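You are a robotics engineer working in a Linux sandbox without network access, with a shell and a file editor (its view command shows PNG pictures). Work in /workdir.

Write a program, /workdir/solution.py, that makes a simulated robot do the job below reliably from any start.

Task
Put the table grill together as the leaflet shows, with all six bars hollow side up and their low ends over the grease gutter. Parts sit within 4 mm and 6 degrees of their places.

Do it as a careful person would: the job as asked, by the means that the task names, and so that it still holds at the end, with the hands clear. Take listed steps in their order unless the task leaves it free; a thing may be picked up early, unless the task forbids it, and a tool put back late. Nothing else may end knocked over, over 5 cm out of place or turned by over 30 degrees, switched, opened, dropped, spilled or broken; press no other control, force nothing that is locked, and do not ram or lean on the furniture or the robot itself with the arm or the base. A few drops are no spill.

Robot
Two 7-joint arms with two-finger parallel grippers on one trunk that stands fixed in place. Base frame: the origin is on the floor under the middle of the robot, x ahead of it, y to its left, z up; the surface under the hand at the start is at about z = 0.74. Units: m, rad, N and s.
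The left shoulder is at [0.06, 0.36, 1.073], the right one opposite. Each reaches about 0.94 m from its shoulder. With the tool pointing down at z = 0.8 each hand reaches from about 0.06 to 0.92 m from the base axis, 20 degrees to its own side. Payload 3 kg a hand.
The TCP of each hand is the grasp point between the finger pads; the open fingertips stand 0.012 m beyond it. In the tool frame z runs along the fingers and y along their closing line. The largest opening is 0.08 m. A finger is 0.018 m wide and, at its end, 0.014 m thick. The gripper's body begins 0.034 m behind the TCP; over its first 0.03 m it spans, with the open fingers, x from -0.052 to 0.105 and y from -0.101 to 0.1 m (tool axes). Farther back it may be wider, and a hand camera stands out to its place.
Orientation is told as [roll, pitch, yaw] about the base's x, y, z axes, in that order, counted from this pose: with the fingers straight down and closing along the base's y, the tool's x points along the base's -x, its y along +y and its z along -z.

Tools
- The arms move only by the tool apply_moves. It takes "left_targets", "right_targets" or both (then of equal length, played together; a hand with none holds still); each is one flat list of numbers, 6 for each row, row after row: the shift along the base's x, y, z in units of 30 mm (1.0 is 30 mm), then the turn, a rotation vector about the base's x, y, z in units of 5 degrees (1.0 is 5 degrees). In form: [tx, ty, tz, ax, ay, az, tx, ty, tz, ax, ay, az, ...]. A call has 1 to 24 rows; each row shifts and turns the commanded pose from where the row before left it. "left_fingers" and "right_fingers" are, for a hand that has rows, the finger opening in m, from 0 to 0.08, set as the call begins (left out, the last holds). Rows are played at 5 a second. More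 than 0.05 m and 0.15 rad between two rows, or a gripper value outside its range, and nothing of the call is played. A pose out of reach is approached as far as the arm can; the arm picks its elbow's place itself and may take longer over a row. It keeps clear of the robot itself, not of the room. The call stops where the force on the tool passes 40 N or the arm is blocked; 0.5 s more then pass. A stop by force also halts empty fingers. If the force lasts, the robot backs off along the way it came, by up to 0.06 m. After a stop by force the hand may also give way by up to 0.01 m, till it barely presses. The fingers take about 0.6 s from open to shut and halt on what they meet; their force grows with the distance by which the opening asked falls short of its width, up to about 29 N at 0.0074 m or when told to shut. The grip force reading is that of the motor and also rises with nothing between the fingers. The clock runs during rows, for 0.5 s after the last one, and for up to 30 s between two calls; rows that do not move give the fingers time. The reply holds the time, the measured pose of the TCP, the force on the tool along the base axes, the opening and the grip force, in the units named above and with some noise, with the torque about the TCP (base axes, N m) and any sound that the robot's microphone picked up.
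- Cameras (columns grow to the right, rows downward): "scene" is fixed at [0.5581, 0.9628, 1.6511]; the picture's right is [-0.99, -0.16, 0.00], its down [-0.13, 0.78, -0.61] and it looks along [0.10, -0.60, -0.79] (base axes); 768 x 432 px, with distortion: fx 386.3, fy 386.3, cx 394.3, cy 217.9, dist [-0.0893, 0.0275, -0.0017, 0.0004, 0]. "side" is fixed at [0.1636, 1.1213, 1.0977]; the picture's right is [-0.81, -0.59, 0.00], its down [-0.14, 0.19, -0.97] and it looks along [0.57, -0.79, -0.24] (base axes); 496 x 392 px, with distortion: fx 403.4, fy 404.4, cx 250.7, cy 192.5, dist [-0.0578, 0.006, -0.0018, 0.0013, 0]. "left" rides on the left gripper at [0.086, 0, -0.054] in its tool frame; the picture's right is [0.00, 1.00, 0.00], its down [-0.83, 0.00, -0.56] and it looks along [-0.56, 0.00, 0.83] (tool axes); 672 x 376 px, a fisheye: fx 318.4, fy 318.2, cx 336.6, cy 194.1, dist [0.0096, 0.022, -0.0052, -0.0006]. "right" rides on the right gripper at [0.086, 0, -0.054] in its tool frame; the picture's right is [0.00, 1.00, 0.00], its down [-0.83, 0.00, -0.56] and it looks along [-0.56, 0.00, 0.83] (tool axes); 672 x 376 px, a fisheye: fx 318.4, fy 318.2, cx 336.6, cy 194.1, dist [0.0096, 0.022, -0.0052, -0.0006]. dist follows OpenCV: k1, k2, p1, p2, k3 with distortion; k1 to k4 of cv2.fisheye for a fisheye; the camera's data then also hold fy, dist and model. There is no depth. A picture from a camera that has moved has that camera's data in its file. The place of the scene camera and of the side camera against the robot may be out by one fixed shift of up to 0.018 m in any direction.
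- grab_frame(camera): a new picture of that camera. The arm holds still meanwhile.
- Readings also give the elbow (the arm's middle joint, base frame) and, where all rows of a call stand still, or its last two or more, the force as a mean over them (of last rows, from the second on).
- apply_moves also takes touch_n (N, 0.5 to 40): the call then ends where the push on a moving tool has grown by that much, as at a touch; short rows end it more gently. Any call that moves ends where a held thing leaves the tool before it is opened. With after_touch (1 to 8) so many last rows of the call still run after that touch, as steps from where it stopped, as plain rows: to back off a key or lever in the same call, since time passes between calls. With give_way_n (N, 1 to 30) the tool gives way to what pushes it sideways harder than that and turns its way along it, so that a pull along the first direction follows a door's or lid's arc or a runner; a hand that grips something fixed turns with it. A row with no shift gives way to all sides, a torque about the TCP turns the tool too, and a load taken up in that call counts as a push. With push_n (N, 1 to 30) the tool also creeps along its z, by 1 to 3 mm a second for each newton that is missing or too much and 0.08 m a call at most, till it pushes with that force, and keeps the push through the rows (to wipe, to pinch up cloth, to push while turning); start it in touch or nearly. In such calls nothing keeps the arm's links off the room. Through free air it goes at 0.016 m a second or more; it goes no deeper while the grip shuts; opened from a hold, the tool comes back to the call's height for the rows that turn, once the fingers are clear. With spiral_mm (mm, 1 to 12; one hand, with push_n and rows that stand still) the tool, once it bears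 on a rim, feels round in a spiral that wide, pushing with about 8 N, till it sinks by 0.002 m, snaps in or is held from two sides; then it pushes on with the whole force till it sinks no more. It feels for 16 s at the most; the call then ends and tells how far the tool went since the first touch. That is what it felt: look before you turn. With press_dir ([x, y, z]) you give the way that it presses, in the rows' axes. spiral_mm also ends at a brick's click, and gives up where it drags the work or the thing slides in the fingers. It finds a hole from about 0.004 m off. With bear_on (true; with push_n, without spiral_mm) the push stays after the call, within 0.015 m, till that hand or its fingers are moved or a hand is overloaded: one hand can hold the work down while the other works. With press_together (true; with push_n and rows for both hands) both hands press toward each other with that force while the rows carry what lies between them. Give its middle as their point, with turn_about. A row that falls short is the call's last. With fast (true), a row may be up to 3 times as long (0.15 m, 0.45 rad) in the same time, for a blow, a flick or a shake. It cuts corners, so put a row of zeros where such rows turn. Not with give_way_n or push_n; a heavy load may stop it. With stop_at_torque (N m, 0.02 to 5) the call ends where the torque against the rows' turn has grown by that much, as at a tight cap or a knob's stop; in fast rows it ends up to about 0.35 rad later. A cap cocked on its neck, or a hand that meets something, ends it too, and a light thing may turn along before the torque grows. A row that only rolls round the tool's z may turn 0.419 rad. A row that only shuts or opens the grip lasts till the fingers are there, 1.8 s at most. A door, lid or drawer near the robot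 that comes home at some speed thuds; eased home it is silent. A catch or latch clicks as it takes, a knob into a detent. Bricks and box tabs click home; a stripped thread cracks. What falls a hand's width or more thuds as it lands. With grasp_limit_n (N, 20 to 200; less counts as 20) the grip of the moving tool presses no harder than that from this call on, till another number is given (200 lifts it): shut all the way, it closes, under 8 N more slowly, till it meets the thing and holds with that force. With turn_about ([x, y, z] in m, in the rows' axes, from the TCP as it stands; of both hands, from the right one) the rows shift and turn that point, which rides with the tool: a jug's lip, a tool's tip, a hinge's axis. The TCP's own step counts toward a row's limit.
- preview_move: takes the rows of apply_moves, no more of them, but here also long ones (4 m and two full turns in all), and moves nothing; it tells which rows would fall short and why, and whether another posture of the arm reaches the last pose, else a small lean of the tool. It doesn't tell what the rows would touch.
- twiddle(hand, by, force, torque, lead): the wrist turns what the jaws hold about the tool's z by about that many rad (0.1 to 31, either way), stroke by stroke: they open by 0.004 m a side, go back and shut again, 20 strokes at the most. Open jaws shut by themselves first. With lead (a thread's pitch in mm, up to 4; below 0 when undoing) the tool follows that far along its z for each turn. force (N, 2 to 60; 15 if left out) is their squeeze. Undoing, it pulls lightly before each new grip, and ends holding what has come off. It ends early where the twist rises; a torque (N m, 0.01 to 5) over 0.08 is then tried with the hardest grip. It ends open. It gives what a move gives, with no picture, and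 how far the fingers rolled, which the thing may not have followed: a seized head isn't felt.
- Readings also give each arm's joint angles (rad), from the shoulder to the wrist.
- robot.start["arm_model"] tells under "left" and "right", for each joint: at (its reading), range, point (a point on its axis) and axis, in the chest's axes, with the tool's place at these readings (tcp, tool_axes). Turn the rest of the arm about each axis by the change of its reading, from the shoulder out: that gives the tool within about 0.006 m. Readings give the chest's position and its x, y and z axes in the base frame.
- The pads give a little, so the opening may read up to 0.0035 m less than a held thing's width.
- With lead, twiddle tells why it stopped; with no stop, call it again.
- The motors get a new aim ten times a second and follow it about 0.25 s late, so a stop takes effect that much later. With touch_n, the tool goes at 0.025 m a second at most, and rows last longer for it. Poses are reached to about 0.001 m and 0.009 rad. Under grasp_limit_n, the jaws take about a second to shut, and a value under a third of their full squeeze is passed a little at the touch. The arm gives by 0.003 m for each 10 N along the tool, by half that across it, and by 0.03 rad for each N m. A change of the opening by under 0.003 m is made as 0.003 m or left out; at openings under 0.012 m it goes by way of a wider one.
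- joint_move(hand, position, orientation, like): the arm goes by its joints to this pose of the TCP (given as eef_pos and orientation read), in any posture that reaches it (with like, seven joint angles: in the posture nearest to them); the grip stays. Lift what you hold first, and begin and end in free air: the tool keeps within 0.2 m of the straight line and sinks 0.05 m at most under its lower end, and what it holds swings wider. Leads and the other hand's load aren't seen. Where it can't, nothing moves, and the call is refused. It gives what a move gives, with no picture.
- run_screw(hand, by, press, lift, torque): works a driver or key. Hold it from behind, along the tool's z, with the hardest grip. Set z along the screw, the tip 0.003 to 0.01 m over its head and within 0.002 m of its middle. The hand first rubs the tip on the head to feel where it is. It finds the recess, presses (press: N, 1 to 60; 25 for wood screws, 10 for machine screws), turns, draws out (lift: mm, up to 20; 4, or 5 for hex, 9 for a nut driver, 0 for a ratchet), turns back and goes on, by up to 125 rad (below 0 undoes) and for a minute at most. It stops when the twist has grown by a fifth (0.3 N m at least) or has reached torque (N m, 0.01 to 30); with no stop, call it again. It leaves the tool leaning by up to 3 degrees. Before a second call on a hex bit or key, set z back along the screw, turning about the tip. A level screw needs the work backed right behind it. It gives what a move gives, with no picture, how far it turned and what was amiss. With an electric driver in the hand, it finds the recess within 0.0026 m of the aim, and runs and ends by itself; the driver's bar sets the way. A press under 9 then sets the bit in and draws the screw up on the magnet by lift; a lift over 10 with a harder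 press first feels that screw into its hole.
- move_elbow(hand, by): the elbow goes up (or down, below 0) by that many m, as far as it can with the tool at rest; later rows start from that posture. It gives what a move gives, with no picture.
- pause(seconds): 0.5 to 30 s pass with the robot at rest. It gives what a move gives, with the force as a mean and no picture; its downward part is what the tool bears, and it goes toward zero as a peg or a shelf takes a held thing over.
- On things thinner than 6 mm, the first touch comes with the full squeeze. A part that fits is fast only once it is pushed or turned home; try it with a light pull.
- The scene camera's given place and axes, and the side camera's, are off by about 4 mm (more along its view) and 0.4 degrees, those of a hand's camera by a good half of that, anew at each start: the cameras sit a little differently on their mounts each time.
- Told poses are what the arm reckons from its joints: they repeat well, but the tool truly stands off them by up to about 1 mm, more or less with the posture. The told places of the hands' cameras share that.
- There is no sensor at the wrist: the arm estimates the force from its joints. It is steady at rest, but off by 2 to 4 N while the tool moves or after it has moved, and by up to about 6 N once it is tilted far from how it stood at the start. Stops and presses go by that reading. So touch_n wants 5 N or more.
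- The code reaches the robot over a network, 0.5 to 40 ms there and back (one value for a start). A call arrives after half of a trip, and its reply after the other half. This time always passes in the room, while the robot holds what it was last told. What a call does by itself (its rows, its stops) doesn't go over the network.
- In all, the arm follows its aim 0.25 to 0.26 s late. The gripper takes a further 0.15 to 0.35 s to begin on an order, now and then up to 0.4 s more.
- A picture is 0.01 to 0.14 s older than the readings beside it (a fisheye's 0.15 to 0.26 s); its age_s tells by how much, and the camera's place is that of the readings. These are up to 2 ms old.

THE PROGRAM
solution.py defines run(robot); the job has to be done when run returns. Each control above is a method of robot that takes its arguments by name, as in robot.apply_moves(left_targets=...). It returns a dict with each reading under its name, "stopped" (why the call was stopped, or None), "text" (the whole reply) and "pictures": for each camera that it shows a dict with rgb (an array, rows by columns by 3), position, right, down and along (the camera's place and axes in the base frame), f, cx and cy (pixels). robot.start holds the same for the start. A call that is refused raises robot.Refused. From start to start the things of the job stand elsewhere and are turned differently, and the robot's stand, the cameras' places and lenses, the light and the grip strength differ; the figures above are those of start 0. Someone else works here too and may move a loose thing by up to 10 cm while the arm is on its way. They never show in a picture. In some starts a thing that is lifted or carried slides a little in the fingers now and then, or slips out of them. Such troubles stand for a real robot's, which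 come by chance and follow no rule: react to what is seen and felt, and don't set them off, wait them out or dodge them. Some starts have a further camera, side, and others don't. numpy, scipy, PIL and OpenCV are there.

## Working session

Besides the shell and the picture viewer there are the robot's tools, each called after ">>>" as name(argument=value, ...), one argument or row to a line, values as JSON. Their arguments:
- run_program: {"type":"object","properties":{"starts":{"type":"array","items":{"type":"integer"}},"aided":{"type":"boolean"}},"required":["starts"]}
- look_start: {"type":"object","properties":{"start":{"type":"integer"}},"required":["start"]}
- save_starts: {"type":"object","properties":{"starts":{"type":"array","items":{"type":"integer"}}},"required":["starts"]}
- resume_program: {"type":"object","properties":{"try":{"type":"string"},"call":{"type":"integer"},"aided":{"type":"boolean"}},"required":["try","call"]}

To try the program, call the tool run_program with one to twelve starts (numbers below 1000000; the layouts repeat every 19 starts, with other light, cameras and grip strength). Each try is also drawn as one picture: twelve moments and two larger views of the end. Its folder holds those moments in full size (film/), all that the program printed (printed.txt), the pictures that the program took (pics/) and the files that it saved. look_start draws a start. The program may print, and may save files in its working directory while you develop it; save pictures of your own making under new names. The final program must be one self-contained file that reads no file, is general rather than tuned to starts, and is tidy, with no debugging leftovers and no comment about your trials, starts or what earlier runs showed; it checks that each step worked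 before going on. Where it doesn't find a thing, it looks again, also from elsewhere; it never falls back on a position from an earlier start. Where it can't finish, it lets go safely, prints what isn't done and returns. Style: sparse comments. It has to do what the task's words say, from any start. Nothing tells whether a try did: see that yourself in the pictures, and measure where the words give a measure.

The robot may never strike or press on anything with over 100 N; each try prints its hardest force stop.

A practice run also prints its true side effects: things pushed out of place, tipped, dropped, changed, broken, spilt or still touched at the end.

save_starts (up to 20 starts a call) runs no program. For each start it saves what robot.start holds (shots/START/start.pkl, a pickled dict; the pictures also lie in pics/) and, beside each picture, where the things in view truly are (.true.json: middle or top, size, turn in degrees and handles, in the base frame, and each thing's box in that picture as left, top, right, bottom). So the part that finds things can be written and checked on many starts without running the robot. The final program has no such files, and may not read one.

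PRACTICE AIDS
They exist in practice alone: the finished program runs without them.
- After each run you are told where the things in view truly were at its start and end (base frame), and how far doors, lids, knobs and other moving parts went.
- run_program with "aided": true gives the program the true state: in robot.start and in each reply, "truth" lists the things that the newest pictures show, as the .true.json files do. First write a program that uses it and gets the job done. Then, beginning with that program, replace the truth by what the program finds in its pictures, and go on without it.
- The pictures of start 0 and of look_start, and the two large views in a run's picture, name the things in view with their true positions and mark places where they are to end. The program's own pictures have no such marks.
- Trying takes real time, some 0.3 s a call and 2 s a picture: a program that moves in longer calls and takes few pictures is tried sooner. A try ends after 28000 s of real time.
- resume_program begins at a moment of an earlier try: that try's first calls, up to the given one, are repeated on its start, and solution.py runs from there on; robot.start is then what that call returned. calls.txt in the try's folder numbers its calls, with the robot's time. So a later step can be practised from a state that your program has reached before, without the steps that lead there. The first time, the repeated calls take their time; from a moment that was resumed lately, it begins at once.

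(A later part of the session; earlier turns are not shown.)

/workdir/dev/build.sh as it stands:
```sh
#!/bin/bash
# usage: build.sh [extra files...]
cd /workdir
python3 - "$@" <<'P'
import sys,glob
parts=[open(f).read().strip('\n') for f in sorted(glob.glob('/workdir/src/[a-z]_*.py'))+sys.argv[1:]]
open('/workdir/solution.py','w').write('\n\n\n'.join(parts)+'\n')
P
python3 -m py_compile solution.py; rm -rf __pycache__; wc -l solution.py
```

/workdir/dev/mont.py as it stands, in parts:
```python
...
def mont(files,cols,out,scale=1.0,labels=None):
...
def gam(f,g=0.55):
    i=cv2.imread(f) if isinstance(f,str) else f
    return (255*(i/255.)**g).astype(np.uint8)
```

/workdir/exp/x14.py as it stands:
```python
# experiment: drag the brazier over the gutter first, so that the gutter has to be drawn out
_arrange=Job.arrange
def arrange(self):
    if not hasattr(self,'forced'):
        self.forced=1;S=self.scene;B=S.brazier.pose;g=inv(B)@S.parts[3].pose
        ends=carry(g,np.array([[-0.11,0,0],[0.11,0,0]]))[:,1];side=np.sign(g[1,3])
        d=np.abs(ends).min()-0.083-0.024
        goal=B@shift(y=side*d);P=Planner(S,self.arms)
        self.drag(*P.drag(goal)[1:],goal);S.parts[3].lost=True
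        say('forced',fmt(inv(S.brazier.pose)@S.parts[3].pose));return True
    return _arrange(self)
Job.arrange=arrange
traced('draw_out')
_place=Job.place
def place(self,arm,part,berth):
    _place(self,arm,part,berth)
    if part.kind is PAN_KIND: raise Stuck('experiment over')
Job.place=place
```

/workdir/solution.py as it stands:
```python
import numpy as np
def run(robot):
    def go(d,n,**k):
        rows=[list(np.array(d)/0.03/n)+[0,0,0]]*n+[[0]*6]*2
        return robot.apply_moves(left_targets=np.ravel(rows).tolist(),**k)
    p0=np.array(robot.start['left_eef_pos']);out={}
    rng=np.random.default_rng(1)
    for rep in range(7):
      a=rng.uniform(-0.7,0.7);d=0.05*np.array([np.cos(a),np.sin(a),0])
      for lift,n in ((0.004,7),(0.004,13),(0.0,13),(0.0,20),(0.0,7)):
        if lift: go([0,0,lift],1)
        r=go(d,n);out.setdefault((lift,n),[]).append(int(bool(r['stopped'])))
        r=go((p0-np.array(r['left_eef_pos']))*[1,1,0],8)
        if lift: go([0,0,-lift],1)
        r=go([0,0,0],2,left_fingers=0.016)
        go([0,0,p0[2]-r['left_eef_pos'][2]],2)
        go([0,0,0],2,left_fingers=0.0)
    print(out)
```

```bash
cd /workdir && dev/build.sh && cd dev && (OMP_NUM_THREADS=1 timeout 560 python3 sim.py none 1 > s_none.txt 2>&1 & OMP_NUM_THREADS=1 timeout 560 python3 sim.py gutter 1,2,3 > s_gut.txt 2>&1; wait); cat s_none.txt; grep -c ok s_gut.txt; grep -E "FAIL|pull|Trace" s_gut.txt
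```

```text
1526 solution.py
none:0:1 ok c0L r1L r0L g0L 4s
none:1:1 ok g-R dragL(-8,-8) c0L r1L r0L g0L 14s
none:2:1 ok dragL(-4,4) c0L r0L r1L g0R 5s
none:3:1 ok g-R dragL(-10,-2) c0L r0L r1L g0L 11s
none:4:1 ok c0L r1L r0L g0L 4s
none:5:1 ok g-R dragL(-18,4) c0L r0L r1L g0R 10s
none:6:1 ok g-L dragL(-6,-2) c0L r0L r1L g0L 11s
none:7:1 ok g-L dragL(-18,2) c0L r0L r1L g0L 9s
none:8:1 ok dragL(-12,-2) c0L r0L r1L g0L 10s
none:9:1 ok g-L dragL(-12,-0) c0L r0L r1L g0L 10s
none:10:1 ok g-L dragL(-10,-0) c0L r1L r0L g0L 11s
none:11:1 ok c0L r1L r0L g0R 5s
none:12:1 ok dragL(-6,2) c0L r1L r0L g0L 5s
none:13:1 ok dragL(-8,-4) c0L r1L r0L g0L 6s
none:14:1 ok c0L r1L r0L g0R 4s
none:15:1 ok c0L r1L r0L g0L 5s
none:16:1 ok g-L dragL(-20,2) c0L r0L r1L g0L 8s
none:17:1 ok g-L dragR(-10,-0) c0L r0L r1L g0L 11s
none:18:1 ok g-L dragL(-14,-4) c0L r0L r1L g0L 11s
43
gutter:14:1 ok c0L r1L r0L [gutter +8 +1] pullR(-6,1) g0R 7s
gutter:3:2 ok [gutter +6 +6] pullR(-7,0) g-L dragL(-10,-2) c0L r1L r0L g0R 19s
gutter:13:2 ok dragL(-8,-2) c0L r1L r0L [gutter +5 -6] pullR(-6,0) g0R 10s
gutter:16:2 ok [gutter +8 +2] pullL(-6,-2) g-L dragL(-20,4) c0L r0L r1L g0L 12s
```

```bash
cd /workdir && dev/build.sh exp/common.py exp/trace.py exp/x14.py
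```

```text
1666 solution.py
```

>>> run_program(
  starts=[177,185,181],
  aided=true,
)

```text
start 177: the program ran to its end; ended at 233 s after 99 calls; force stops 0; side effects: none; picture: runs/049_start177/film.png
truly, at the start (base frame, m): table brazier middle [0.789, 0.171, 0.789], turned -89.0 degrees; coal pan middle [0.681, 0.626, 0.754], turned -92.0 degrees; grease gutter middle [0.622, 0.167, 0.75], turned -78.0 degrees; notched rail middle [0.708, 0.441, 0.771], turned 5.0 degrees; notched rail middle [0.712, 0.391, 0.771], turned 5.0 degrees; grill bar middle [0.665, -0.055, 0.769], turned -78.0 degrees; grill bar middle [0.673, -0.095, 0.769], turned -78.0 degrees; grill bar middle [0.682, -0.134, 0.769], turned -78.0 degrees; grill bar middle [0.69, -0.173, 0.769], turned -78.0 degrees; grill bar middle [0.698, -0.212, 0.769], turned -78.0 degrees; grill bar middle [0.707, -0.251, 0.769], turned -78.0 degrees; notched block middle [0.686, -0.153, 0.754], turned -78.0 degrees; slotted block middle [0.71, 0.416, 0.752], turned -85.0 degrees
truly, at the end (base frame, m): table brazier middle [0.772, 0.153, 0.789], turned -88.0 degrees; coal pan middle [0.79, 0.154, 0.778], turned -88.0 degrees; grease gutter middle [0.582, 0.158, 0.75], turned -78.0 degrees; notched rail middle [0.708, 0.441, 0.771], turned 5.0 degrees; notched rail middle [0.712, 0.391, 0.771], turned 5.0 degrees; grill bar middle [0.665, -0.055, 0.769], turned -78.0 degrees; grill bar middle [0.673, -0.095, 0.769], turned -78.0 degrees; grill bar middle [0.682, -0.134, 0.769], turned -78.0 degrees; grill bar middle [0.69, -0.173, 0.769], turned -78.0 degrees; grill bar middle [0.698, -0.212, 0.769], turned -78.0 degrees; grill bar middle [0.707, -0.251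, 0.769], turned -78.0 degrees
Stopping: experiment over.
Not in place: 2 x rail, 1 x gutter, 6 x bar
real 190 cpu 35

start 185: the program ran to its end; ended at 181 s after 79 calls; force stops 0; side effects: none; picture: runs/049_start185/film.png
truly, at the start (base frame, m): table brazier middle [0.743, 0.167, 0.789], turned -95.0 degrees; coal pan middle [0.788, 0.637, 0.754], turned 116.0 degrees; grease gutter middle [0.569, 0.191, 0.75], turned -93.0 degrees; notched rail middle [0.69, 0.423, 0.771], turned 2.0 degrees; notched rail middle [0.691, 0.373, 0.771], turned 2.0 degrees; grill bar middle [0.701, -0.059, 0.769], turned -112.0 degrees; grill bar middle [0.687, -0.096, 0.769], turned -112.0 degrees; grill bar middle [0.672, -0.133, 0.769], turned -112.0 degrees; grill bar middle [0.657, -0.171, 0.769], turned -112.0 degrees; grill bar middle [0.642, -0.208, 0.769], turned -112.0 degrees; grill bar middle [0.628, -0.245, 0.769], turned -112.0 degrees; slotted block middle [0.691, 0.398, 0.752], turned -88.0 degrees; notched block middle [0.664, -0.152, 0.754], turned -112.0 degrees
truly, at the end (base frame, m): table brazier middle [0.739, 0.172, 0.789], turned -95.0 degrees; coal pan middle [0.757, 0.171, 0.778], turned 85.0 degrees; grease gutter middle [0.569, 0.191, 0.75], turned -93.0 degrees; notched rail middle [0.69, 0.423, 0.771], turned 2.0 degrees; notched rail middle [0.691, 0.373, 0.771], turned 2.0 degrees; grill bar middle [0.701, -0.059, 0.769], turned -112.0 degrees; grill bar middle [0.687, -0.096, 0.769], turned -112.0 degrees; grill bar middle [0.672, -0.133, 0.769], turned -112.0 degrees; grill bar middle [0.657, -0.171, 0.769], turned -112.0 degrees; grill bar middle [0.642, -0.208, 0.769], turned -112.0 degrees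; grill bar middle [0.628, -0.245, 0.769], turned -112.0 degrees; slotted block middle [0.691, 0.398, 0.752], turned -88.0 degrees
Stopping: experiment over.
Not in place: 2 x rail, 1 x gutter, 6 x bar
real 153 cpu 30

start 181: the program ran to its end; ended at 267 s after 116 calls; force stops 0; side effects: none; picture: runs/049_start181/film.png
truly, at the start (base frame, m): table brazier middle [0.823, 0.221, 0.789], turned 80.0 degrees; coal pan middle [0.765, 0.692, 0.754], turned 153.0 degrees; grease gutter middle [0.646, 0.213, 0.75], turned -92.0 degrees; notched rail middle [0.751, 0.51, 0.771], turned 3.0 degrees; notched rail middle [0.753, 0.46, 0.771], turned 3.0 degrees; grill bar middle [0.791, -0.05, 0.769], turned -120.0 degrees; grill bar middle [0.771, -0.084, 0.769], turned -120.0 degrees; grill bar middle [0.751, -0.119, 0.769], turned -120.0 degrees; grill bar middle [0.731, -0.154, 0.769], turned -120.0 degrees; grill bar middle [0.711, -0.188, 0.769], turned -120.0 degrees; grill bar middle [0.691, -0.223, 0.769], turned -120.0 degrees; notched block middle [0.741, -0.136, 0.754], turned -120.0 degrees
truly, at the end (base frame, m): table brazier middle [0.71, 0.231, 0.789], turned 81.0 degrees; coal pan middle [0.692, 0.234, 0.778], turned -99.0 degrees; grease gutter middle [0.617, 0.648, 0.75], turned -90.0 degrees; notched rail middle [0.751, 0.51, 0.771], turned 3.0 degrees; notched rail middle [0.753, 0.46, 0.771], turned 3.0 degrees; grill bar middle [0.791, -0.05, 0.769], turned -120.0 degrees; grill bar middle [0.771, -0.084, 0.769], turned -120.0 degrees; grill bar middle [0.751, -0.119, 0.769], turned -120.0 degrees; grill bar middle [0.731, -0.154, 0.769], turned -120.0 degrees; grill bar middle [0.711, -0.188, 0.769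], turned -120.0 degrees; grill bar middle [0.691, -0.223, 0.769], turned -120.0 degrees
Stopping: experiment over.
Not in place: 2 x rail, 1 x gutter, 6 x bar
real 214 cpu 38
```

```bash
cd /workdir && grep -h -E "^drag|^draw|stopped|!!" runs/049*/trace.txt | cut -c1-110; dev/build.sh && awk 'length>120' solution.py | wc -l && cp solution.py dev/final_v3.py
```

```text
drag left [  0. -81.  57.] [  0. 180.   0.] [750.2 170.  740.4] [ -0.    0.  -88.6] call 33 t 77 cpu 22 q [0.2
draw_out gutter left [-0.  -3.4 25.6] [-97.5 -97.5 -45.5] [-44.   -9.4  -0. ] [0. 0. 0.] call 51 t 103 cpu 24 
drag left [-35. -81.  57.] [  0. 180.   0.] [791.3 150.7 739.6] [ -0.   -0.  -88.6] call 67 t 130 cpu 31 q [0.
drag left [ 0. 81. 72.] [180.   0.   0.] [771.3 230.  739.6] [ 0.   0.  80.3] call 29 t 69 cpu 21 q [ 0.2  0.4
draw_out gutter right [-0.  -3.4 25.6] [-97.5 -97.5 -45.5] [-30.   1.  -0.] [0. 0. 0.] call 47 t 93 cpu 24 q [
drag left [ 0. 81. 72.] [180.   0.   0.] [691.5 230.9 739.9] [ 0.  -0.  80.3] call 84 t 158 cpu 34 q [-0.5  0.
drag left [  0. -81.  57.] [  0. 180.   0.] [679.  171.3 740.1] [ -0.    0.  -95.1] call 29 t 70 cpu 22 q [0.2
drag left [  0. -81.  57.] [  0. 180.   0.] [759.9 171.3 740. ] [ -0.   -0.  -95.1] call 47 t 98 cpu 26 q [0.2
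1526 solution.py
0
```

>>> run_program(
  starts=[316,317,318,319,320,321,322,323,324,325,326,327],
)

```text
start 316: the program ran to its end; ended at 502 s after 260 calls; force stops 0; side effects: none; picture: runs/050_start316/film.png
truly, at the start (base frame, m): table brazier middle [0.803, 0.229, 0.789], turned -93.0 degrees; coal pan middle [0.846, 0.674, 0.754], turned 50.0 degrees; grease gutter middle [0.574, -0.094, 0.75], turned -85.0 degrees; notched rail middle [0.674, 0.48, 0.771], turned 2.0 degrees; notched rail middle [0.675, 0.43, 0.771], turned 2.0 degrees; grill bar middle [0.721, 0.017, 0.769], turned -86.0 degrees; grill bar middle [0.723, -0.023, 0.769], turned -86.0 degrees; grill bar middle [0.726, -0.062, 0.769], turned -86.0 degrees; grill bar middle [0.729, -0.102, 0.769], turned -86.0 degrees; grill bar middle [0.731, -0.142, 0.769], turned -86.0 degrees; grill bar middle [0.734, -0.182, 0.769], turned -86.0 degrees; notched block middle [0.727, -0.082, 0.754], turned -86.0 degrees; slotted block middle [0.674, 0.455, 0.752], turned -88.0 degrees
truly, at the end (base frame, m): table brazier middle [0.745, 0.245, 0.789], turned -93.0 degrees; coal pan middle [0.763, 0.245, 0.778], turned 87.0 degrees; grease gutter middle [0.664, 0.248, 0.808], turned -93.0 degrees; notched rail middle [0.703, 0.247, 0.823], turned -93.0 degrees; notched rail middle [0.823, 0.241, 0.831], turned -93.0 degrees; grill bar middle [0.754, 0.335, 0.846], turned -93.0 degrees; grill bar middle [0.749, 0.227, 0.846], turned -93.0 degrees; grill bar middle [0.748, 0.191, 0.846], turned -93.0 degrees; grill bar middle [0.751, 0.263, 0.846], turned -93.0 degrees; grill bar middle [0.753, 0.299, 0.846], turned -93.0 degrees; grill bar middle [0.746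, 0.155, 0.846], turned -93.0 degrees; slotted block middle [0.674, 0.455, 0.752], turned -88.0 degrees
The grill is put together.

start 317: the program ran to its end; ended at 503 s after 259 calls; force stops 0; side effects: none; picture: runs/050_start317/film.png
truly, at the start (base frame, m): table brazier middle [0.818, 0.103, 0.789], turned -87.0 degrees; coal pan middle [0.717, 0.582, 0.754], turned 70.0 degrees; grease gutter middle [0.569, 0.17, 0.75], turned -92.0 degrees; notched rail middle [0.781, 0.374, 0.771], turned 9.0 degrees; notched rail middle [0.789, 0.325, 0.771], turned 9.0 degrees; grill bar middle [0.62, -0.106, 0.769], turned -78.0 degrees; grill bar middle [0.628, -0.145, 0.769], turned -78.0 degrees; grill bar middle [0.636, -0.185, 0.769], turned -78.0 degrees; grill bar middle [0.644, -0.224, 0.769], turned -78.0 degrees; grill bar middle [0.652, -0.263, 0.769], turned -78.0 degrees; grill bar middle [0.66, -0.302, 0.769], turned -78.0 degrees; notched block middle [0.64, -0.204, 0.754], turned -78.0 degrees; slotted block middle [0.785, 0.349, 0.752], turned -81.0 degrees
truly, at the end (base frame, m): table brazier middle [0.74, 0.085, 0.789], turned -87.0 degrees; coal pan middle [0.758, 0.087, 0.778], turned 94.0 degrees; grease gutter middle [0.659, 0.082, 0.808], turned -87.0 degrees; notched rail middle [0.818, 0.09, 0.831], turned -87.0 degrees; notched rail middle [0.698, 0.084, 0.823], turned -87.0 degrees; grill bar middle [0.742, 0.14, 0.846], turned -87.0 degrees; grill bar middle [0.74, 0.176, 0.846], turned -87.0 degrees; grill bar middle [0.747, 0.032, 0.846], turned -87.0 degrees; grill bar middle [0.746, 0.068, 0.846], turned -87.0 degrees; grill bar middle [0.743, 0.104, 0.846], turned -87.0 degrees; grill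 bar middle [0.75, -0.004, 0.846], turned -87.0 degrees
The grill is put together.

start 318: the program ran to its end; ended at 391 s after 179 calls; force stops 0; side effects: none; picture: runs/050_start318/film.png
truly, at the start (base frame, m): table brazier middle [0.743, 0.167, 0.789], turned -95.0 degrees; coal pan middle [0.788, 0.637, 0.754], turned 116.0 degrees; grease gutter middle [0.569, 0.191, 0.75], turned -93.0 degrees; notched rail middle [0.69, 0.423, 0.771], turned 2.0 degrees; notched rail middle [0.691, 0.373, 0.771], turned 2.0 degrees; grill bar middle [0.701, -0.059, 0.769], turned -112.0 degrees; grill bar middle [0.687, -0.096, 0.769], turned -112.0 degrees; grill bar middle [0.672, -0.133, 0.769], turned -112.0 degrees; grill bar middle [0.657, -0.171, 0.769], turned -112.0 degrees; grill bar middle [0.642, -0.208, 0.769], turned -112.0 degrees; grill bar middle [0.628, -0.245, 0.769], turned -112.0 degrees; notched block middle [0.664, -0.152, 0.754], turned -112.0 degrees; slotted block middle [0.691, 0.398, 0.752], turned -88.0 degrees
truly, at the end (base frame, m): table brazier middle [0.743, 0.167, 0.789], turned -95.0 degrees; coal pan middle [0.76, 0.166, 0.778], turned 85.0 degrees; grease gutter middle [0.598, 0.189, 0.754], turned -94.0 degrees; notched rail middle [0.701, 0.171, 0.823], turned -95.0 degrees; notched rail middle [0.821, 0.16, 0.831], turned -95.0 degrees; grill bar middle [0.701, -0.059, 0.769], turned -112.0 degrees; grill bar middle [0.687, -0.096, 0.769], turned -112.0 degrees; grill bar middle [0.672, -0.133, 0.769], turned -112.0 degrees; grill bar middle [0.657, -0.171, 0.769], turned -112.0 degrees; grill bar middle [0.642, -0.208, 0.769], turned -112.0 degrees; grill bar middle [0.628, -0.245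, 0.769], turned -112.0 degrees; slotted block middle [0.691, 0.397, 0.752], turned -89.0 degrees
Trying again: the gutter is no longer where it was.
Stopping: the gutter could not be found.
Not in place: 1 x gutter, 6 x bar

start 319: the program ran to its end; ended at 484 s after 248 calls; force stops 0; side effects: none; picture: runs/050_start319/film.png
truly, at the start (base frame, m): table brazier middle [0.768, 0.149, 0.789], turned -179.0 degrees; coal pan middle [0.715, 0.683, 0.754], turned -110.0 degrees; grease gutter middle [0.665, 0.321, 0.75], turned -168.0 degrees; notched rail middle [0.666, 0.49, 0.771], turned 1.0 degrees; notched rail middle [0.667, 0.44, 0.771], turned 1.0 degrees; grill bar middle [0.731, -0.021, 0.769], turned -71.0 degrees; grill bar middle [0.744, -0.059, 0.769], turned -71.0 degrees; grill bar middle [0.757, -0.096, 0.769], turned -71.0 degrees; grill bar middle [0.77, -0.134, 0.769], turned -71.0 degrees; grill bar middle [0.783, -0.172, 0.769], turned -71.0 degrees; grill bar middle [0.796, -0.21, 0.769], turned -71.0 degrees; notched block middle [0.763, -0.115, 0.754], turned -71.0 degrees; slotted block middle [0.667, 0.465, 0.752], turned -89.0 degrees
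truly, at the end (base frame, m): table brazier middle [0.768, 0.149, 0.789], turned -179.0 degrees; coal pan middle [0.769, 0.131, 0.778], turned -179.0 degrees; grease gutter middle [0.767, 0.23, 0.808], turned -179.0 degrees; notched rail middle [0.77, 0.071, 0.831], turned 2.0 degrees; notched rail middle [0.767, 0.191, 0.823], turned 2.0 degrees; grill bar middle [0.822, 0.144, 0.846], turned -179.0 degrees; grill bar middle [0.75, 0.143, 0.846], turned -179.0 degrees; grill bar middle [0.786, 0.145, 0.846], turned -179.0 degrees; grill bar middle [0.858, 0.147, 0.846], turned -179.0 degrees; grill bar middle [0.678, 0.14, 0.846], turned 1.0 degrees; grill bar middle [0.714, 0.142, 0.846], turned 1.0 degrees; slotted block middle [0.667, 0.465, 0.752], turned -89.0 degrees
The grill is put together.

start 320: the program ran to its end; ended at 865 s after 462 calls; force stops 0; side effects: none; picture: runs/050_start320/film.png
truly, at the start (base frame, m): table brazier middle [0.809, 0.235, 0.789], turned -87.0 degrees; coal pan middle [0.776, 0.673, 0.754], turned -128.0 degrees; grease gutter middle [0.628, 0.2, 0.75], turned 113.0 degrees; notched rail middle [0.756, 0.506, 0.771], turned -6.0 degrees; notched rail middle [0.751, 0.456, 0.771], turned -6.0 degrees; grill bar middle [0.694, 0.019, 0.769], turned -90.0 degrees; grill bar middle [0.694, -0.021, 0.769], turned -90.0 degrees; grill bar middle [0.694, -0.061, 0.769], turned -90.0 degrees; grill bar middle [0.694, -0.101, 0.769], turned -90.0 degrees; grill bar middle [0.694, -0.141, 0.769], turned -90.0 degrees; grill bar middle [0.694, -0.181, 0.769], turned -90.0 degrees; notched block middle [0.694, -0.081, 0.754], turned -90.0 degrees
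truly, at the end (base frame, m): table brazier middle [0.611, 0.254, 0.789], turned -87.0 degrees; coal pan middle [0.629, 0.255, 0.778], turned -87.0 degrees; grease gutter middle [0.529, 0.25, 0.808], turned 93.0 degrees; notched rail middle [0.569, 0.253, 0.823], turned -87.0 degrees; notched rail middle [0.689, 0.258, 0.831], turned -88.0 degrees; grill bar middle [0.612, 0.344, 0.846], turned -88.0 degrees; grill bar middle [0.614, 0.308, 0.846], turned -88.0 degrees; grill bar middle [0.616, 0.273, 0.846], turned -88.0 degrees; grill bar middle [0.617, 0.237, 0.846], turned -88.0 degrees; grill bar middle [0.619, 0.201, 0.846], turned -88.0 degrees; grill bar middle [0.62, 0.165, 0.846], turned -88.0 degrees
Trying again: the gutter did not go home.
Trying again: the gutter did not go home.
Trying again: the gutter did not go home.
Trying again: the fingers did not get hold of the bar.
The grill is put together.

start 321: the program ran to its end; ended at 578 s after 291 calls; force stops 0; side effects: none; picture: runs/050_start321/film.png
truly, at the start (base frame, m): table brazier middle [0.769, 0.052, 0.789], turned -92.0 degrees; coal pan middle [0.765, 0.523, 0.754], turned 100.0 degrees; grease gutter middle [0.581, 0.12, 0.75], turned 95.0 degrees; notched rail middle [0.803, 0.313, 0.771], turned 3.0 degrees; notched rail middle [0.805, 0.263, 0.771], turned 3.0 degrees; grill bar middle [0.758, -0.184, 0.769], turned -98.0 degrees; grill bar middle [0.753, -0.224, 0.769], turned -98.0 degrees; grill bar middle [0.747, -0.263, 0.769], turned -98.0 degrees; grill bar middle [0.742, -0.303, 0.769], turned -98.0 degrees; grill bar middle [0.737, -0.343, 0.769], turned -98.0 degrees; grill bar middle [0.731, -0.382, 0.769], turned -98.0 degrees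; notched block middle [0.745, -0.283, 0.754], turned -98.0 degrees; slotted block middle [0.804, 0.288, 0.752], turned -87.0 degrees
truly, at the end (base frame, m): table brazier middle [0.668, 0.066, 0.789], turned -93.0 degrees; coal pan middle [0.686, 0.066, 0.778], turned 87.0 degrees; grease gutter middle [0.588, 0.07, 0.808], turned 87.0 degrees; notched rail middle [0.627, 0.068, 0.823], turned -93.0 degrees; notched rail middle [0.746, 0.063, 0.831], turned -93.0 degrees; grill bar middle [0.669, -0.024, 0.846], turned -92.0 degrees; grill bar middle [0.677, 0.156, 0.846], turned -92.0 degrees; grill bar middle [0.672, 0.048, 0.846], turned -92.0 degrees; grill bar middle [0.674, 0.084, 0.846], turned -92.0 degrees; grill bar middle [0.671, 0.012, 0.846], turned -92.0 degrees; grill bar middle [0.676, 0.12, 0.846], turned -92.0 degrees
Trying again: the gutter has left the fingers.
The grill is put together.

start 322: the program ran to its end; ended at 536 s after 274 calls; force stops 0; side effects: none; picture: runs/050_start322/film.png
truly, at the start (base frame, m): table brazier middle [0.813, 0.073, 0.789], turned -102.0 degrees; coal pan middle [0.852, 0.469, 0.754], turned 21.0 degrees; grease gutter middle [0.639, 0.054, 0.75], turned 83.0 degrees; notched rail middle [0.74, 0.34, 0.771], turned 0.0 degrees; notched rail middle [0.74, 0.29, 0.771], turned 0.0 degrees; grill bar middle [0.806, -0.187, 0.769], turned -116.0 degrees; grill bar middle [0.789, -0.223, 0.769], turned -116.0 degrees; grill bar middle [0.771, -0.259, 0.769], turned -116.0 degrees; grill bar middle [0.753, -0.295, 0.769], turned -116.0 degrees; grill bar middle [0.736, -0.331, 0.769], turned -116.0 degrees; grill bar middle [0.718, -0.366, 0.769], turned -116.0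 degrees; slotted block middle [0.74, 0.315, 0.752], turned -90.0 degrees; notched block middle [0.762, -0.277, 0.754], turned -116.0 degrees
truly, at the end (base frame, m): table brazier middle [0.675, 0.042, 0.789], turned -101.0 degrees; coal pan middle [0.693, 0.039, 0.778], turned 79.0 degrees; grease gutter middle [0.595, 0.057, 0.808], turned 79.0 degrees; notched rail middle [0.752, 0.027, 0.831], turned -101.0 degrees; notched rail middle [0.634, 0.05, 0.823], turned -101.0 degrees; grill bar middle [0.663, -0.047, 0.846], turned -101.0 degrees; grill bar middle [0.684, 0.059, 0.846], turned -101.0 degrees; grill bar middle [0.698, 0.13, 0.846], turned -101.0 degrees; grill bar middle [0.67, -0.012, 0.846], turned -101.0 degrees; grill bar middle [0.691, 0.094, 0.846], turned -101.0 degrees; grill bar middle [0.677, 0.024, 0.846], turned -101.0 degrees
The grill is put together.

start 323: the program ran to its end; ended at 470 s after 247 calls; force stops 0; side effects: none; picture: runs/050_start323/film.png
truly, at the start (base frame, m): table brazier middle [0.767, 0.216, 0.789], turned -84.0 degrees; coal pan middle [0.732, 0.678, 0.754], turned 143.0 degrees; grease gutter middle [0.57, 0.243, 0.75], turned -99.0 degrees; notched rail middle [0.802, 0.503, 0.771], turned 9.0 degrees; notched rail middle [0.81, 0.454, 0.771], turned 9.0 degrees; grill bar middle [0.696, -0.001, 0.769], turned -88.0 degrees; grill bar middle [0.697, -0.041, 0.769], turned -88.0 degrees; grill bar middle [0.698, -0.081, 0.769], turned -88.0 degrees; grill bar middle [0.699, -0.121, 0.769], turned -88.0 degrees; grill bar middle [0.701, -0.161, 0.769], turned -88.0 degrees; grill bar middle [0.702, -0.201, 0.769], turned -88.0 degrees; notched block middle [0.699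, -0.101, 0.754], turned -88.0 degrees
truly, at the end (base frame, m): table brazier middle [0.767, 0.216, 0.789], turned -84.0 degrees; coal pan middle [0.784, 0.218, 0.778], turned 96.0 degrees; grease gutter middle [0.686, 0.207, 0.808], turned 96.0 degrees; notched rail middle [0.845, 0.225, 0.831], turned -84.0 degrees; notched rail middle [0.726, 0.212, 0.823], turned -84.0 degrees; grill bar middle [0.767, 0.271, 0.846], turned -84.0 degrees; grill bar middle [0.774, 0.199, 0.846], turned -84.0 degrees; grill bar middle [0.777, 0.163, 0.846], turned -84.0 degrees; grill bar middle [0.77, 0.235, 0.846], turned -84.0 degrees; grill bar middle [0.763, 0.307, 0.846], turned -84.0 degrees; grill bar middle [0.781, 0.127, 0.846], turned -84.0 degrees
The grill is put together.

start 324: the program ran to its end; ended at 599 s after 299 calls; force stops 0; side effects: none; picture: runs/050_start324/film.png
truly, at the start (base frame, m): table brazier middle [0.752, 0.23, 0.789], turned -174.0 degrees; coal pan middle [0.796, 0.633, 0.754], turned -105.0 degrees; grease gutter middle [0.732, 0.046, 0.75], turned -179.0 degrees; notched rail middle [0.737, 0.452, 0.771], turned 1.0 degrees; notched rail middle [0.738, 0.402, 0.771], turned 1.0 degrees; grill bar middle [0.83, -0.066, 0.769], turned -88.0 degrees; grill bar middle [0.831, -0.106, 0.769], turned -88.0 degrees; grill bar middle [0.832, -0.146, 0.769], turned -88.0 degrees; grill bar middle [0.833, -0.186, 0.769], turned -88.0 degrees; grill bar middle [0.834, -0.226, 0.769], turned -88.0 degrees; grill bar middle [0.836, -0.266, 0.769], turned -88.0 degrees; slotted block middle [0.737, 0.427, 0.752], turned -89.0 degrees; notched block middle [0.833, -0.166, 0.754], turned -88.0 degrees
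truly, at the end (base frame, m): table brazier middle [0.689, 0.152, 0.789], turned -168.0 degrees; coal pan middle [0.693, 0.133, 0.778], turned -168.0 degrees; grease gutter middle [0.674, 0.231, 0.808], turned -168.0 degrees; notched rail middle [0.681, 0.193, 0.823], turned 12.0 degrees; notched rail middle [0.705, 0.075, 0.831], turned 12.0 degrees; grill bar middle [0.778, 0.165, 0.846], turned -168.0 degrees; grill bar middle [0.743, 0.158, 0.846], turned -168.0 degrees; grill bar middle [0.673, 0.143, 0.846], turned 12.0 degrees; grill bar middle [0.637, 0.136, 0.846], turned 12.0 degrees; grill bar middle [0.602, 0.128, 0.846], turned 12.0 degrees; grill bar middle [0.708, 0.15, 0.846], turned 12.0 degrees
The grill is put together.

start 325: the program ran to its end; ended at 527 s after 261 calls; force stops 0; side effects: none; picture: runs/050_start325/film.png
truly, at the start (base frame, m): table brazier middle [0.748, 0.165, 0.789], turned -93.0 degrees; coal pan middle [0.729, 0.659, 0.754], turned 50.0 degrees; grease gutter middle [0.603, -0.017, 0.75], turned 88.0 degrees; notched rail middle [0.811, 0.451, 0.771], turned 11.0 degrees; notched rail middle [0.82, 0.402, 0.771], turned 11.0 degrees; grill bar middle [0.765, -0.034, 0.769], turned -88.0 degrees; grill bar middle [0.766, -0.074, 0.769], turned -88.0 degrees; grill bar middle [0.768, -0.114, 0.769], turned -88.0 degrees; grill bar middle [0.769, -0.154, 0.769], turned -88.0 degrees; grill bar middle [0.77, -0.194, 0.769], turned -88.0 degrees; grill bar middle [0.771, -0.234, 0.769], turned -88.0 degrees; notched block middle [0.768, -0.134, 0.754], turned -88.0 degrees
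truly, at the end (base frame, m): table brazier middle [0.708, 0.2, 0.789], turned -94.0 degrees; coal pan middle [0.727, 0.2, 0.778], turned -94.0 degrees; grease gutter middle [0.628, 0.206, 0.808], turned 87.0 degrees; notched rail middle [0.787, 0.196, 0.831], turned -94.0 degrees; notched rail middle [0.667, 0.203, 0.823], turned -94.0 degrees; grill bar middle [0.715, 0.218, 0.846], turned -94.0 degrees; grill bar middle [0.717, 0.254, 0.846], turned -94.0 degrees; grill bar middle [0.719, 0.29, 0.846], turned -94.0 degrees; grill bar middle [0.707, 0.111, 0.846], turned -94.0 degrees; grill bar middle [0.709, 0.147, 0.846], turned -94.0 degrees; grill bar middle [0.713, 0.182, 0.846], turned -94.0 degrees
The grill is put together.

start 326: the program ran to its end; ended at 614 s after 308 calls; force stops 0; side effects: none; picture: runs/050_start326/film.png
truly, at the start (base frame, m): table brazier middle [0.75, 0.168, 0.789], turned -92.0 degrees; coal pan middle [0.723, 0.635, 0.754], turned 68.0 degrees; grease gutter middle [0.592, 0.066, 0.75], turned -100.0 degrees; notched rail middle [0.805, 0.444, 0.771], turned -2.0 degrees; notched rail middle [0.803, 0.394, 0.771], turned -2.0 degrees; grill bar middle [0.84, -0.076, 0.769], turned -120.0 degrees; grill bar middle [0.82, -0.111, 0.769], turned -120.0 degrees; grill bar middle [0.8, -0.146, 0.769], turned -120.0 degrees; grill bar middle [0.78, -0.181, 0.769], turned -120.0 degrees; grill bar middle [0.761, -0.215, 0.769], turned -120.0 degrees; grill bar middle [0.741, -0.25, 0.769], turned -120.0 degrees; slotted block middle [0.804, 0.419, 0.752], turned -92.0 degrees; notched block middle [0.79, -0.163, 0.754], turned -120.0 degrees
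truly, at the end (base frame, m): table brazier middle [0.633, 0.151, 0.789], turned -91.0 degrees; coal pan middle [0.65, 0.151, 0.778], turned 89.0 degrees; grease gutter middle [0.551, 0.152, 0.808], turned -92.0 degrees; notched rail middle [0.71, 0.15, 0.831], turned -92.0 degrees; notched rail middle [0.59, 0.152, 0.823], turned -92.0 degrees; grill bar middle [0.64, 0.241, 0.846], turned -91.0 degrees; grill bar middle [0.639, 0.205, 0.846], turned -91.0 degrees; grill bar middle [0.637, 0.133, 0.846], turned -91.0 degrees; grill bar middle [0.639, 0.169, 0.846], turned -91.0 degrees; grill bar middle [0.636, 0.061, 0.846], turned -91.0 degrees; grill bar middle [0.636, 0.097, 0.846], turned -91.0 degrees
Trying again: the right arm was stopped on its way.
Trying again: the gutter has left the fingers.
The grill is put together.

start 327: the program ran to its end; ended at 490 s after 257 calls; force stops 0; side effects: none; picture: runs/050_start327/film.png
truly, at the start (base frame, m): table brazier middle [0.778, 0.216, 0.789], turned -87.0 degrees; coal pan middle [0.781, 0.685, 0.754], turned 149.0 degrees; grease gutter middle [0.634, 0.341, 0.75], turned -92.0 degrees; notched rail middle [0.779, 0.533, 0.771], turned -1.0 degrees; notched rail middle [0.778, 0.483, 0.771], turned -1.0 degrees; grill bar middle [0.685, -0.012, 0.769], turned -68.0 degrees; grill bar middle [0.701, -0.049, 0.769], turned -68.0 degrees; grill bar middle [0.716, -0.086, 0.769], turned -68.0 degrees; grill bar middle [0.731, -0.123, 0.769], turned -68.0 degrees; grill bar middle [0.746, -0.16, 0.769], turned -68.0 degrees; grill bar middle [0.762, -0.197, 0.769], turned -68.0 degrees; notched block middle [0.723, -0.104, 0.754], turned -68.0 degrees
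truly, at the end (base frame, m): table brazier middle [0.778, 0.216, 0.789], turned -87.0 degrees; coal pan middle [0.795, 0.217, 0.778], turned 93.0 degrees; grease gutter middle [0.696, 0.211, 0.808], turned -87.0 degrees; notched rail middle [0.856, 0.221, 0.831], turned -87.0 degrees; notched rail middle [0.736, 0.214, 0.823], turned -87.0 degrees; grill bar middle [0.782, 0.235, 0.846], turned 94.0 degrees; grill bar middle [0.779, 0.27, 0.846], turned 94.0 degrees; grill bar middle [0.784, 0.199, 0.846], turned -86.0 degrees; grill bar middle [0.778, 0.306, 0.846], turned -86.0 degrees; grill bar middle [0.788, 0.127, 0.846], turned -86.0 degrees; grill bar middle [0.786, 0.163, 0.846], turned -86.0 degrees
The grill is put together.
```

View /workdir/runs/050_start318/film.png

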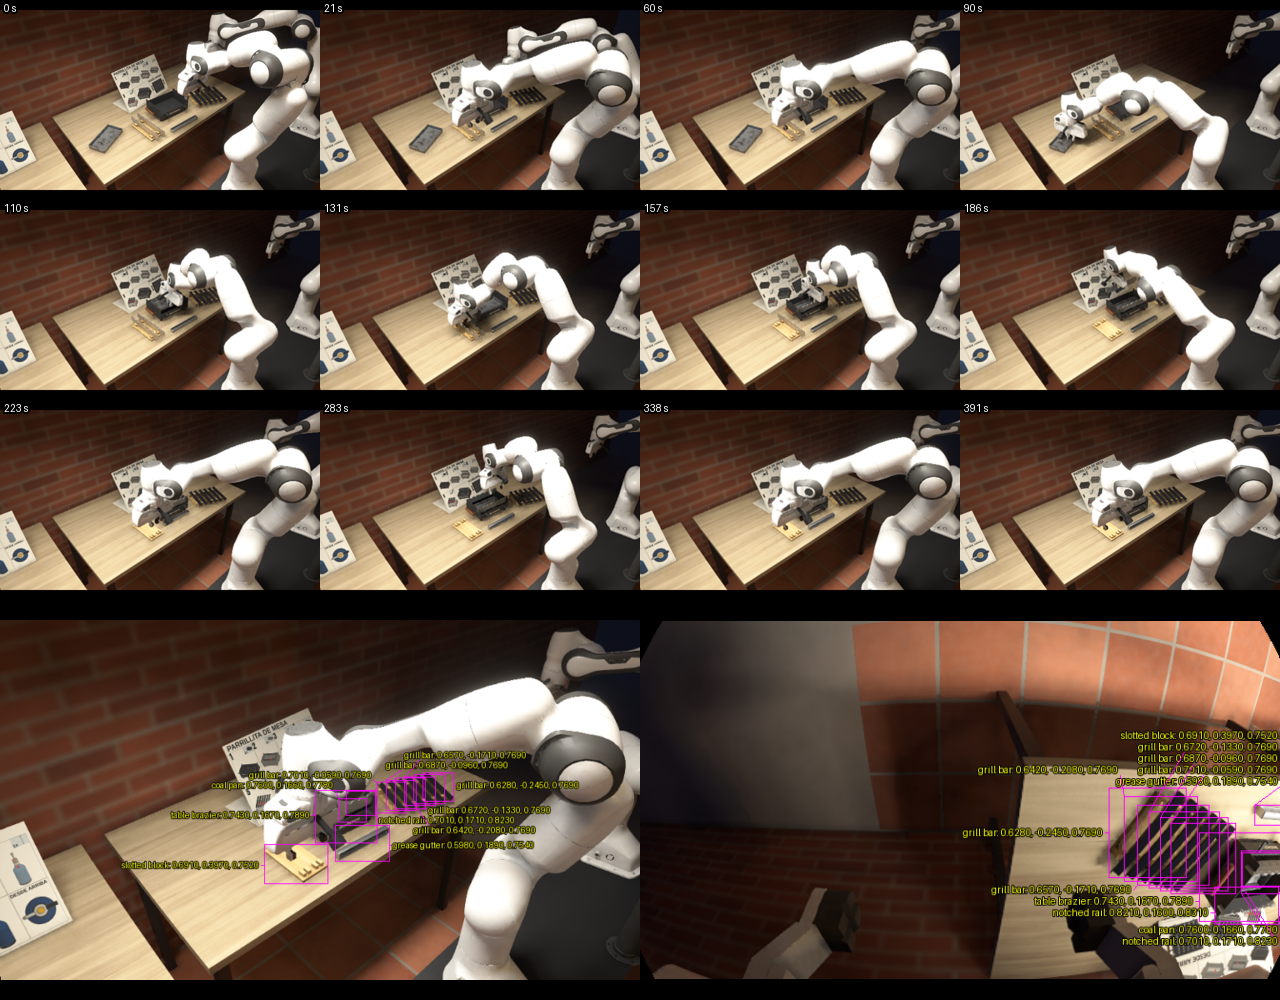

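```bash
cd /workdir && ls runs/050_start318/pics | grep png | tr '\n' ' '; echo; awk 'NR>=95 && NR<=150' runs/050_start318/calls.txt | awk '{printf "%s:%s:%s ", $1,$2,substr($4,1,4)}'; cat dev/mont.py; cat dev/mkresume.py | head -30
```

```text
000_left.png 000_right.png 000_scene.png 000_side.png 001_left.png 002_right.png 006_left.png 008_left.png 010_left.png 014_right.png 017_right.png 019_right.png 023_left.png 027_right.png 031_left.png 034_left.png 037_left.png 040_left.png 044_left.png 051_left.png 055_left.png 059_left.png 064_left.png 067_left.png 071_left.png 078_left.png 082_left.png 085_left.png 090_left.png 092_left.png 096_left.png 103_left.png 107_left.png 110_left.png 115_left.png 119_right.png 122_right.png 127_left.png 129_left.png 131_left.png 136_right.png 140_right.png 148_left.png 150_left.png 152_left.png 154_left.png 157_left.png 159_left.png 161_left.png 163_left.png 167_right.png 169_right.png 172_left.png 175_left.png 177_left.png 179_left.png 182_right.png 184_right.png 188_left.png 190_left.png 192_left.png 194_left.png 196_left.png 200_right.png 202_right.png 205_left.png 208_left.png 210_left.png 212_left.png 
95:209.3:grab 96:211.1:appl 97:217.5:appl 98:217.6:grab 99:223.1:appl 100:224.4:appl 101:228.6:appl 102:228.6:grab 103:230.4:appl 104:230.4:grab 105:233.9:appl 106:233.9:grab 107:237.6:appl 108:243.5:appl 109:245.0:appl 110:245.1:grab 111:247.7:appl 112:253.8:appl 113:253.8:grab 114:255.9:appl 115:260.6:appl 116:263.0:appl 117:268.3:appl 118:271.2:appl 119:274.8:appl 120:274.8:grab 121:276.8:appl 122:276.8:grab 123:279.8:appl 124:279.9:grab 125:281.5:appl 126:281.6:grab 127:283.3:appl 128:283.3:grab 129:285.2:appl 130:285.2:grab 131:288.5:appl 132:288.5:grab 133:291.3:appl 134:291.3:grab 135:294.7:appl 136:298.6:appl 137:298.6:grab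 138:301.4:appl 139:301.4:grab 140:308.1:appl 141:311.2:appl 142:311.2:grab 143:316.1:appl 144:316.1:grab 145:319.2:appl 146:319.3:grab 147:322.0:appl 148:322.1:grab 149:325.2:appl 150:328.4:appl import cv2,numpy as np,sys
def mont(files,cols,out,scale=1.0,labels=None):
    ims=[cv2.imread(f) if isinstance(f,str) else f for f in files]
    ims=[cv2.resize(i,None,fx=scale,fy=scale,interpolation=cv2.INTER_AREA if scale<1 else cv2.INTER_CUBIC) for i in ims]
    h=max(i.shape[0] for i in ims);w=max(i.shape[1] for i in ims)
    rows=(len(ims)+cols-1)//cols
    M=np.zeros((rows*h,cols*w,3),np.uint8)
    for k,i in enumerate(ims):
        r,c=divmod(k,cols);M[r*h:r*h+i.shape[0],c*w:c*w+i.shape[1]]=i
        if labels: cv2.putText(M,str(labels[k]),(c*w+5,r*h+20),0,0.6,(0,255,255),2)
    cv2.imwrite(out,M)
def gam(f,g=0.55):
    i=cv2.imread(f) if isinstance(f,str) else f
    return (255*(i/255.)**g).astype(np.uint8)
import sys,json,glob,pickle
d=glob.glob('/workdir/runs/'+sys.argv[1]+'*')[0];call=int(sys.argv[2])
s=[x for x in json.load(open(d+'/snaps.json')) if x['call']<=call][-1]
n=int(d.split('start')[-1].split('_')[0])
st=pickle.load(open(f'/workdir/shots/{n%19}/start.pkl','rb'))
import numpy as np
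def plain(x):
    if isinstance(x,dict): return {k:plain(v) for k,v in x.items()}
    if isinstance(x,(list,tuple,np.ndarray)): return [plain(v) for v in x]
    return x.item() if hasattr(x,'item') else x
s['extra']=s.get('extra') or {k:plain(st[k]) for k in ('arm_model','chest position')}
open('/workdir/exp/state.py','w').write('STATE='+repr(s)+'''
def restore(self):
    if not JOB: JOB.append(self)
    S=self.scene;S.front=tuple(STATE['front']);T=list(S.things);self.overview=True
    if not STATE.get('v'): T[1],T[2]=T[2],T[1]
    for a,m in zip(self.arms,STATE['mounts']): a.mount[:]=m
    for t,d in zip(T,STATE['things']):
        c=d['carrier'];t.seat=d['seat'] and np.array(d['seat']);t.place=d['place'];t.lost=d['lost']
        t.carrier=None if c is None else {a.name:a for a in self.arms}[c] if isinstance(c,str) else T[c]
    for k in ('goal','origin'):
        b=STATE.get(k)
        if b: setattr(self,k,Berth(np.array(b[0]),None if b[1] is None else T[b[1]],b[2]))
    self.arranged=True
    if 'after_restore' in globals(): after_restore(self)
Job.survey=restore
_spy=Spy.__init__
def spy(s,r):
    _spy(s,r);s.start=dict(STATE['extra'],**r.start);NCALL[0]=%d
    s.start['pictures']={a:r.grab_frame(camera=a)['pictures'][a] for a in ('left','right')}
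```

```bash
cd /workdir/dev && python3 -c "
from mont import *
P='../runs/050_start318/pics/';n=['017_right','115_left','119_right','122_right','127_left','131_left']
mont([gam(P+x+'.png',0.7) for x in n],2,'m1.png',1.0,n)"; awk 'NR>=80 && NR<=100' ../runs/050_start318/calls.txt | awk '{printf "%s:%s:%s ", $1,$2,substr($4,1,4)}'
```

```text
80:179.2:appl 81:184.2:appl 82:184.2:grab 83:185.6:appl 84:188.4:appl 85:188.5:grab 86:189.9:appl 87:192.3:appl 88:192.3:grab 89:194.1:appl 90:196.4:appl 91:198.8:appl 92:198.8:grab 93:203.3:appl 94:209.2:appl 95:209.3:grab 96:211.1:appl 97:217.5:appl 98:217.6:grab 99:223.1:appl 100:224.4:appl 
```

View /workdir/dev/m1.png

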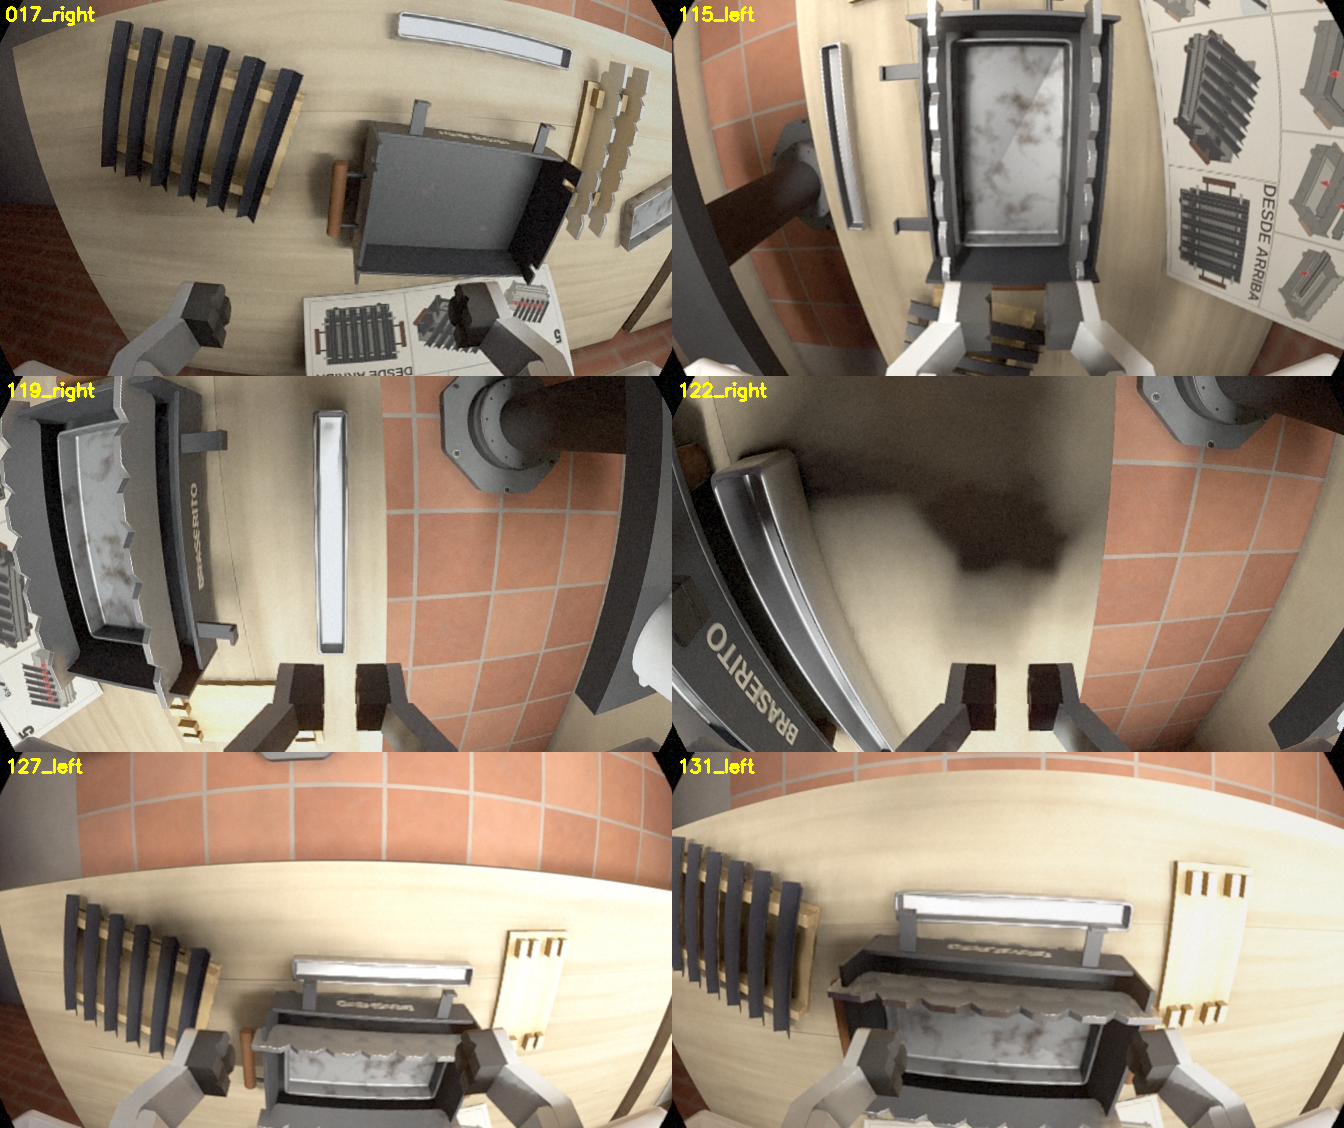

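```bash
cd /workdir/dev && python3 -c "
from mont import *
P='../runs/050_start318/pics/';n=['136_right','140_right','148_left','152_left']
mont([gam(P+x+'.png',0.8) for x in n],2,'m1.png',1.0,n)"; ls ../runs/050_start318/film; cat ../exp/x13.py 2>/dev/null | head -30; ls ../exp
```

```text
00_0s.png
01_21s.png
02_60s.png
03_90s.png
04_110s.png
05_131s.png
06_157s.png
07_186s.png
08_223s.png
09_283s.png
10_338s.png
11_391s.png
def run(robot):
    job=Job(Spy(robot));scene=job.scene;rng=np.random.default_rng(int(robot.start['left_eef_pos'][0]*1e4))
    while job.overview is None or any(t.lost for t in scene.things): job.step()
    out=[];D=[]
    for part in scene.parts[1:3]:
      for k in range(4):
        try:
            kind=part.kind;planner=Planner(scene,job.arms)
            picks=planner.pick_costs(kind,part.pose,planner.around(part),scene.brazier.pose)+kind.costs+rng.random(len(kind.costs))*0.5
            a,h,g=np.unravel_index(picks.argmin(),picks.shape);arm=job.arms[a];grip=HALF_TURNS[h]@kind.grips[g]
            job.pick(arm,part,grip,None);start=job.origin.pose
            hgt=rng.uniform(0.06,0.14);side=rng.uniform(-4,4)*MM;arm.slide(shift(*start[:3,1]*side+(hgt-0.04)*UP)@arm.aim)
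            arm.fingers(kind.width+8*MM);part.put(part.pose);part.lost=True
            snapshot();n=len(LOG)
            last=part.pose[:2,3];job.peer(last[0],last[1]+np.array([-0.06,0.06]),0.36)
            mid=carry(start,[0,0,kind.top/2])
            known=[carry(p.pose,[0,0,kind.top/2]) for p in scene.parts if p.kind is kind and not p.lost]+[d['c'] for d in D if d['away']]
            c=[t for t in TRUTH[0] if part.name in t['name'] and 'block' not in t['name']]
            t=max(c,key=lambda t:min([np.linalg.norm(k-np.array(t['centre'])) for k in known]+[9]))
            off=((t['centre']-mid)@start[:3,:3])/MM;away=bool(np.linalg.norm(off[1:])>3 or t['tilt']>8)
            D.append(dict(i=scene.parts.index(part),view=n,call=NCALL[0],c=list(map(float,t['centre'])),yaw=float(t['yaw']),tilt=float(t['tilt']),away=away));json.dump(D,open('drops.json','w'))
            out.append('h%.0f y%.0f (%.0f,%.0f,%.0f) tilt%.0f'%(hgt/MM,side/MM,*off,t['tilt']))
            if away:
                job.peer(t['centre'][0],[t['centre'][1]],0.3);break
            part.seat,part.carrier,part.lost=job.origin.seat@shift(off[0]*MM),job.origin.carrier,False
        except Trouble as e:
            out.append('trouble')
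            for t in scene.stands: t.lost=False
            break
    print('; '.join(out))
common.py
e1.py
state.py
trace.py
x1.py
x10.py
x11.py
x12.py
x13.py
x14.py
x15.py
x2.py
x9.py
```

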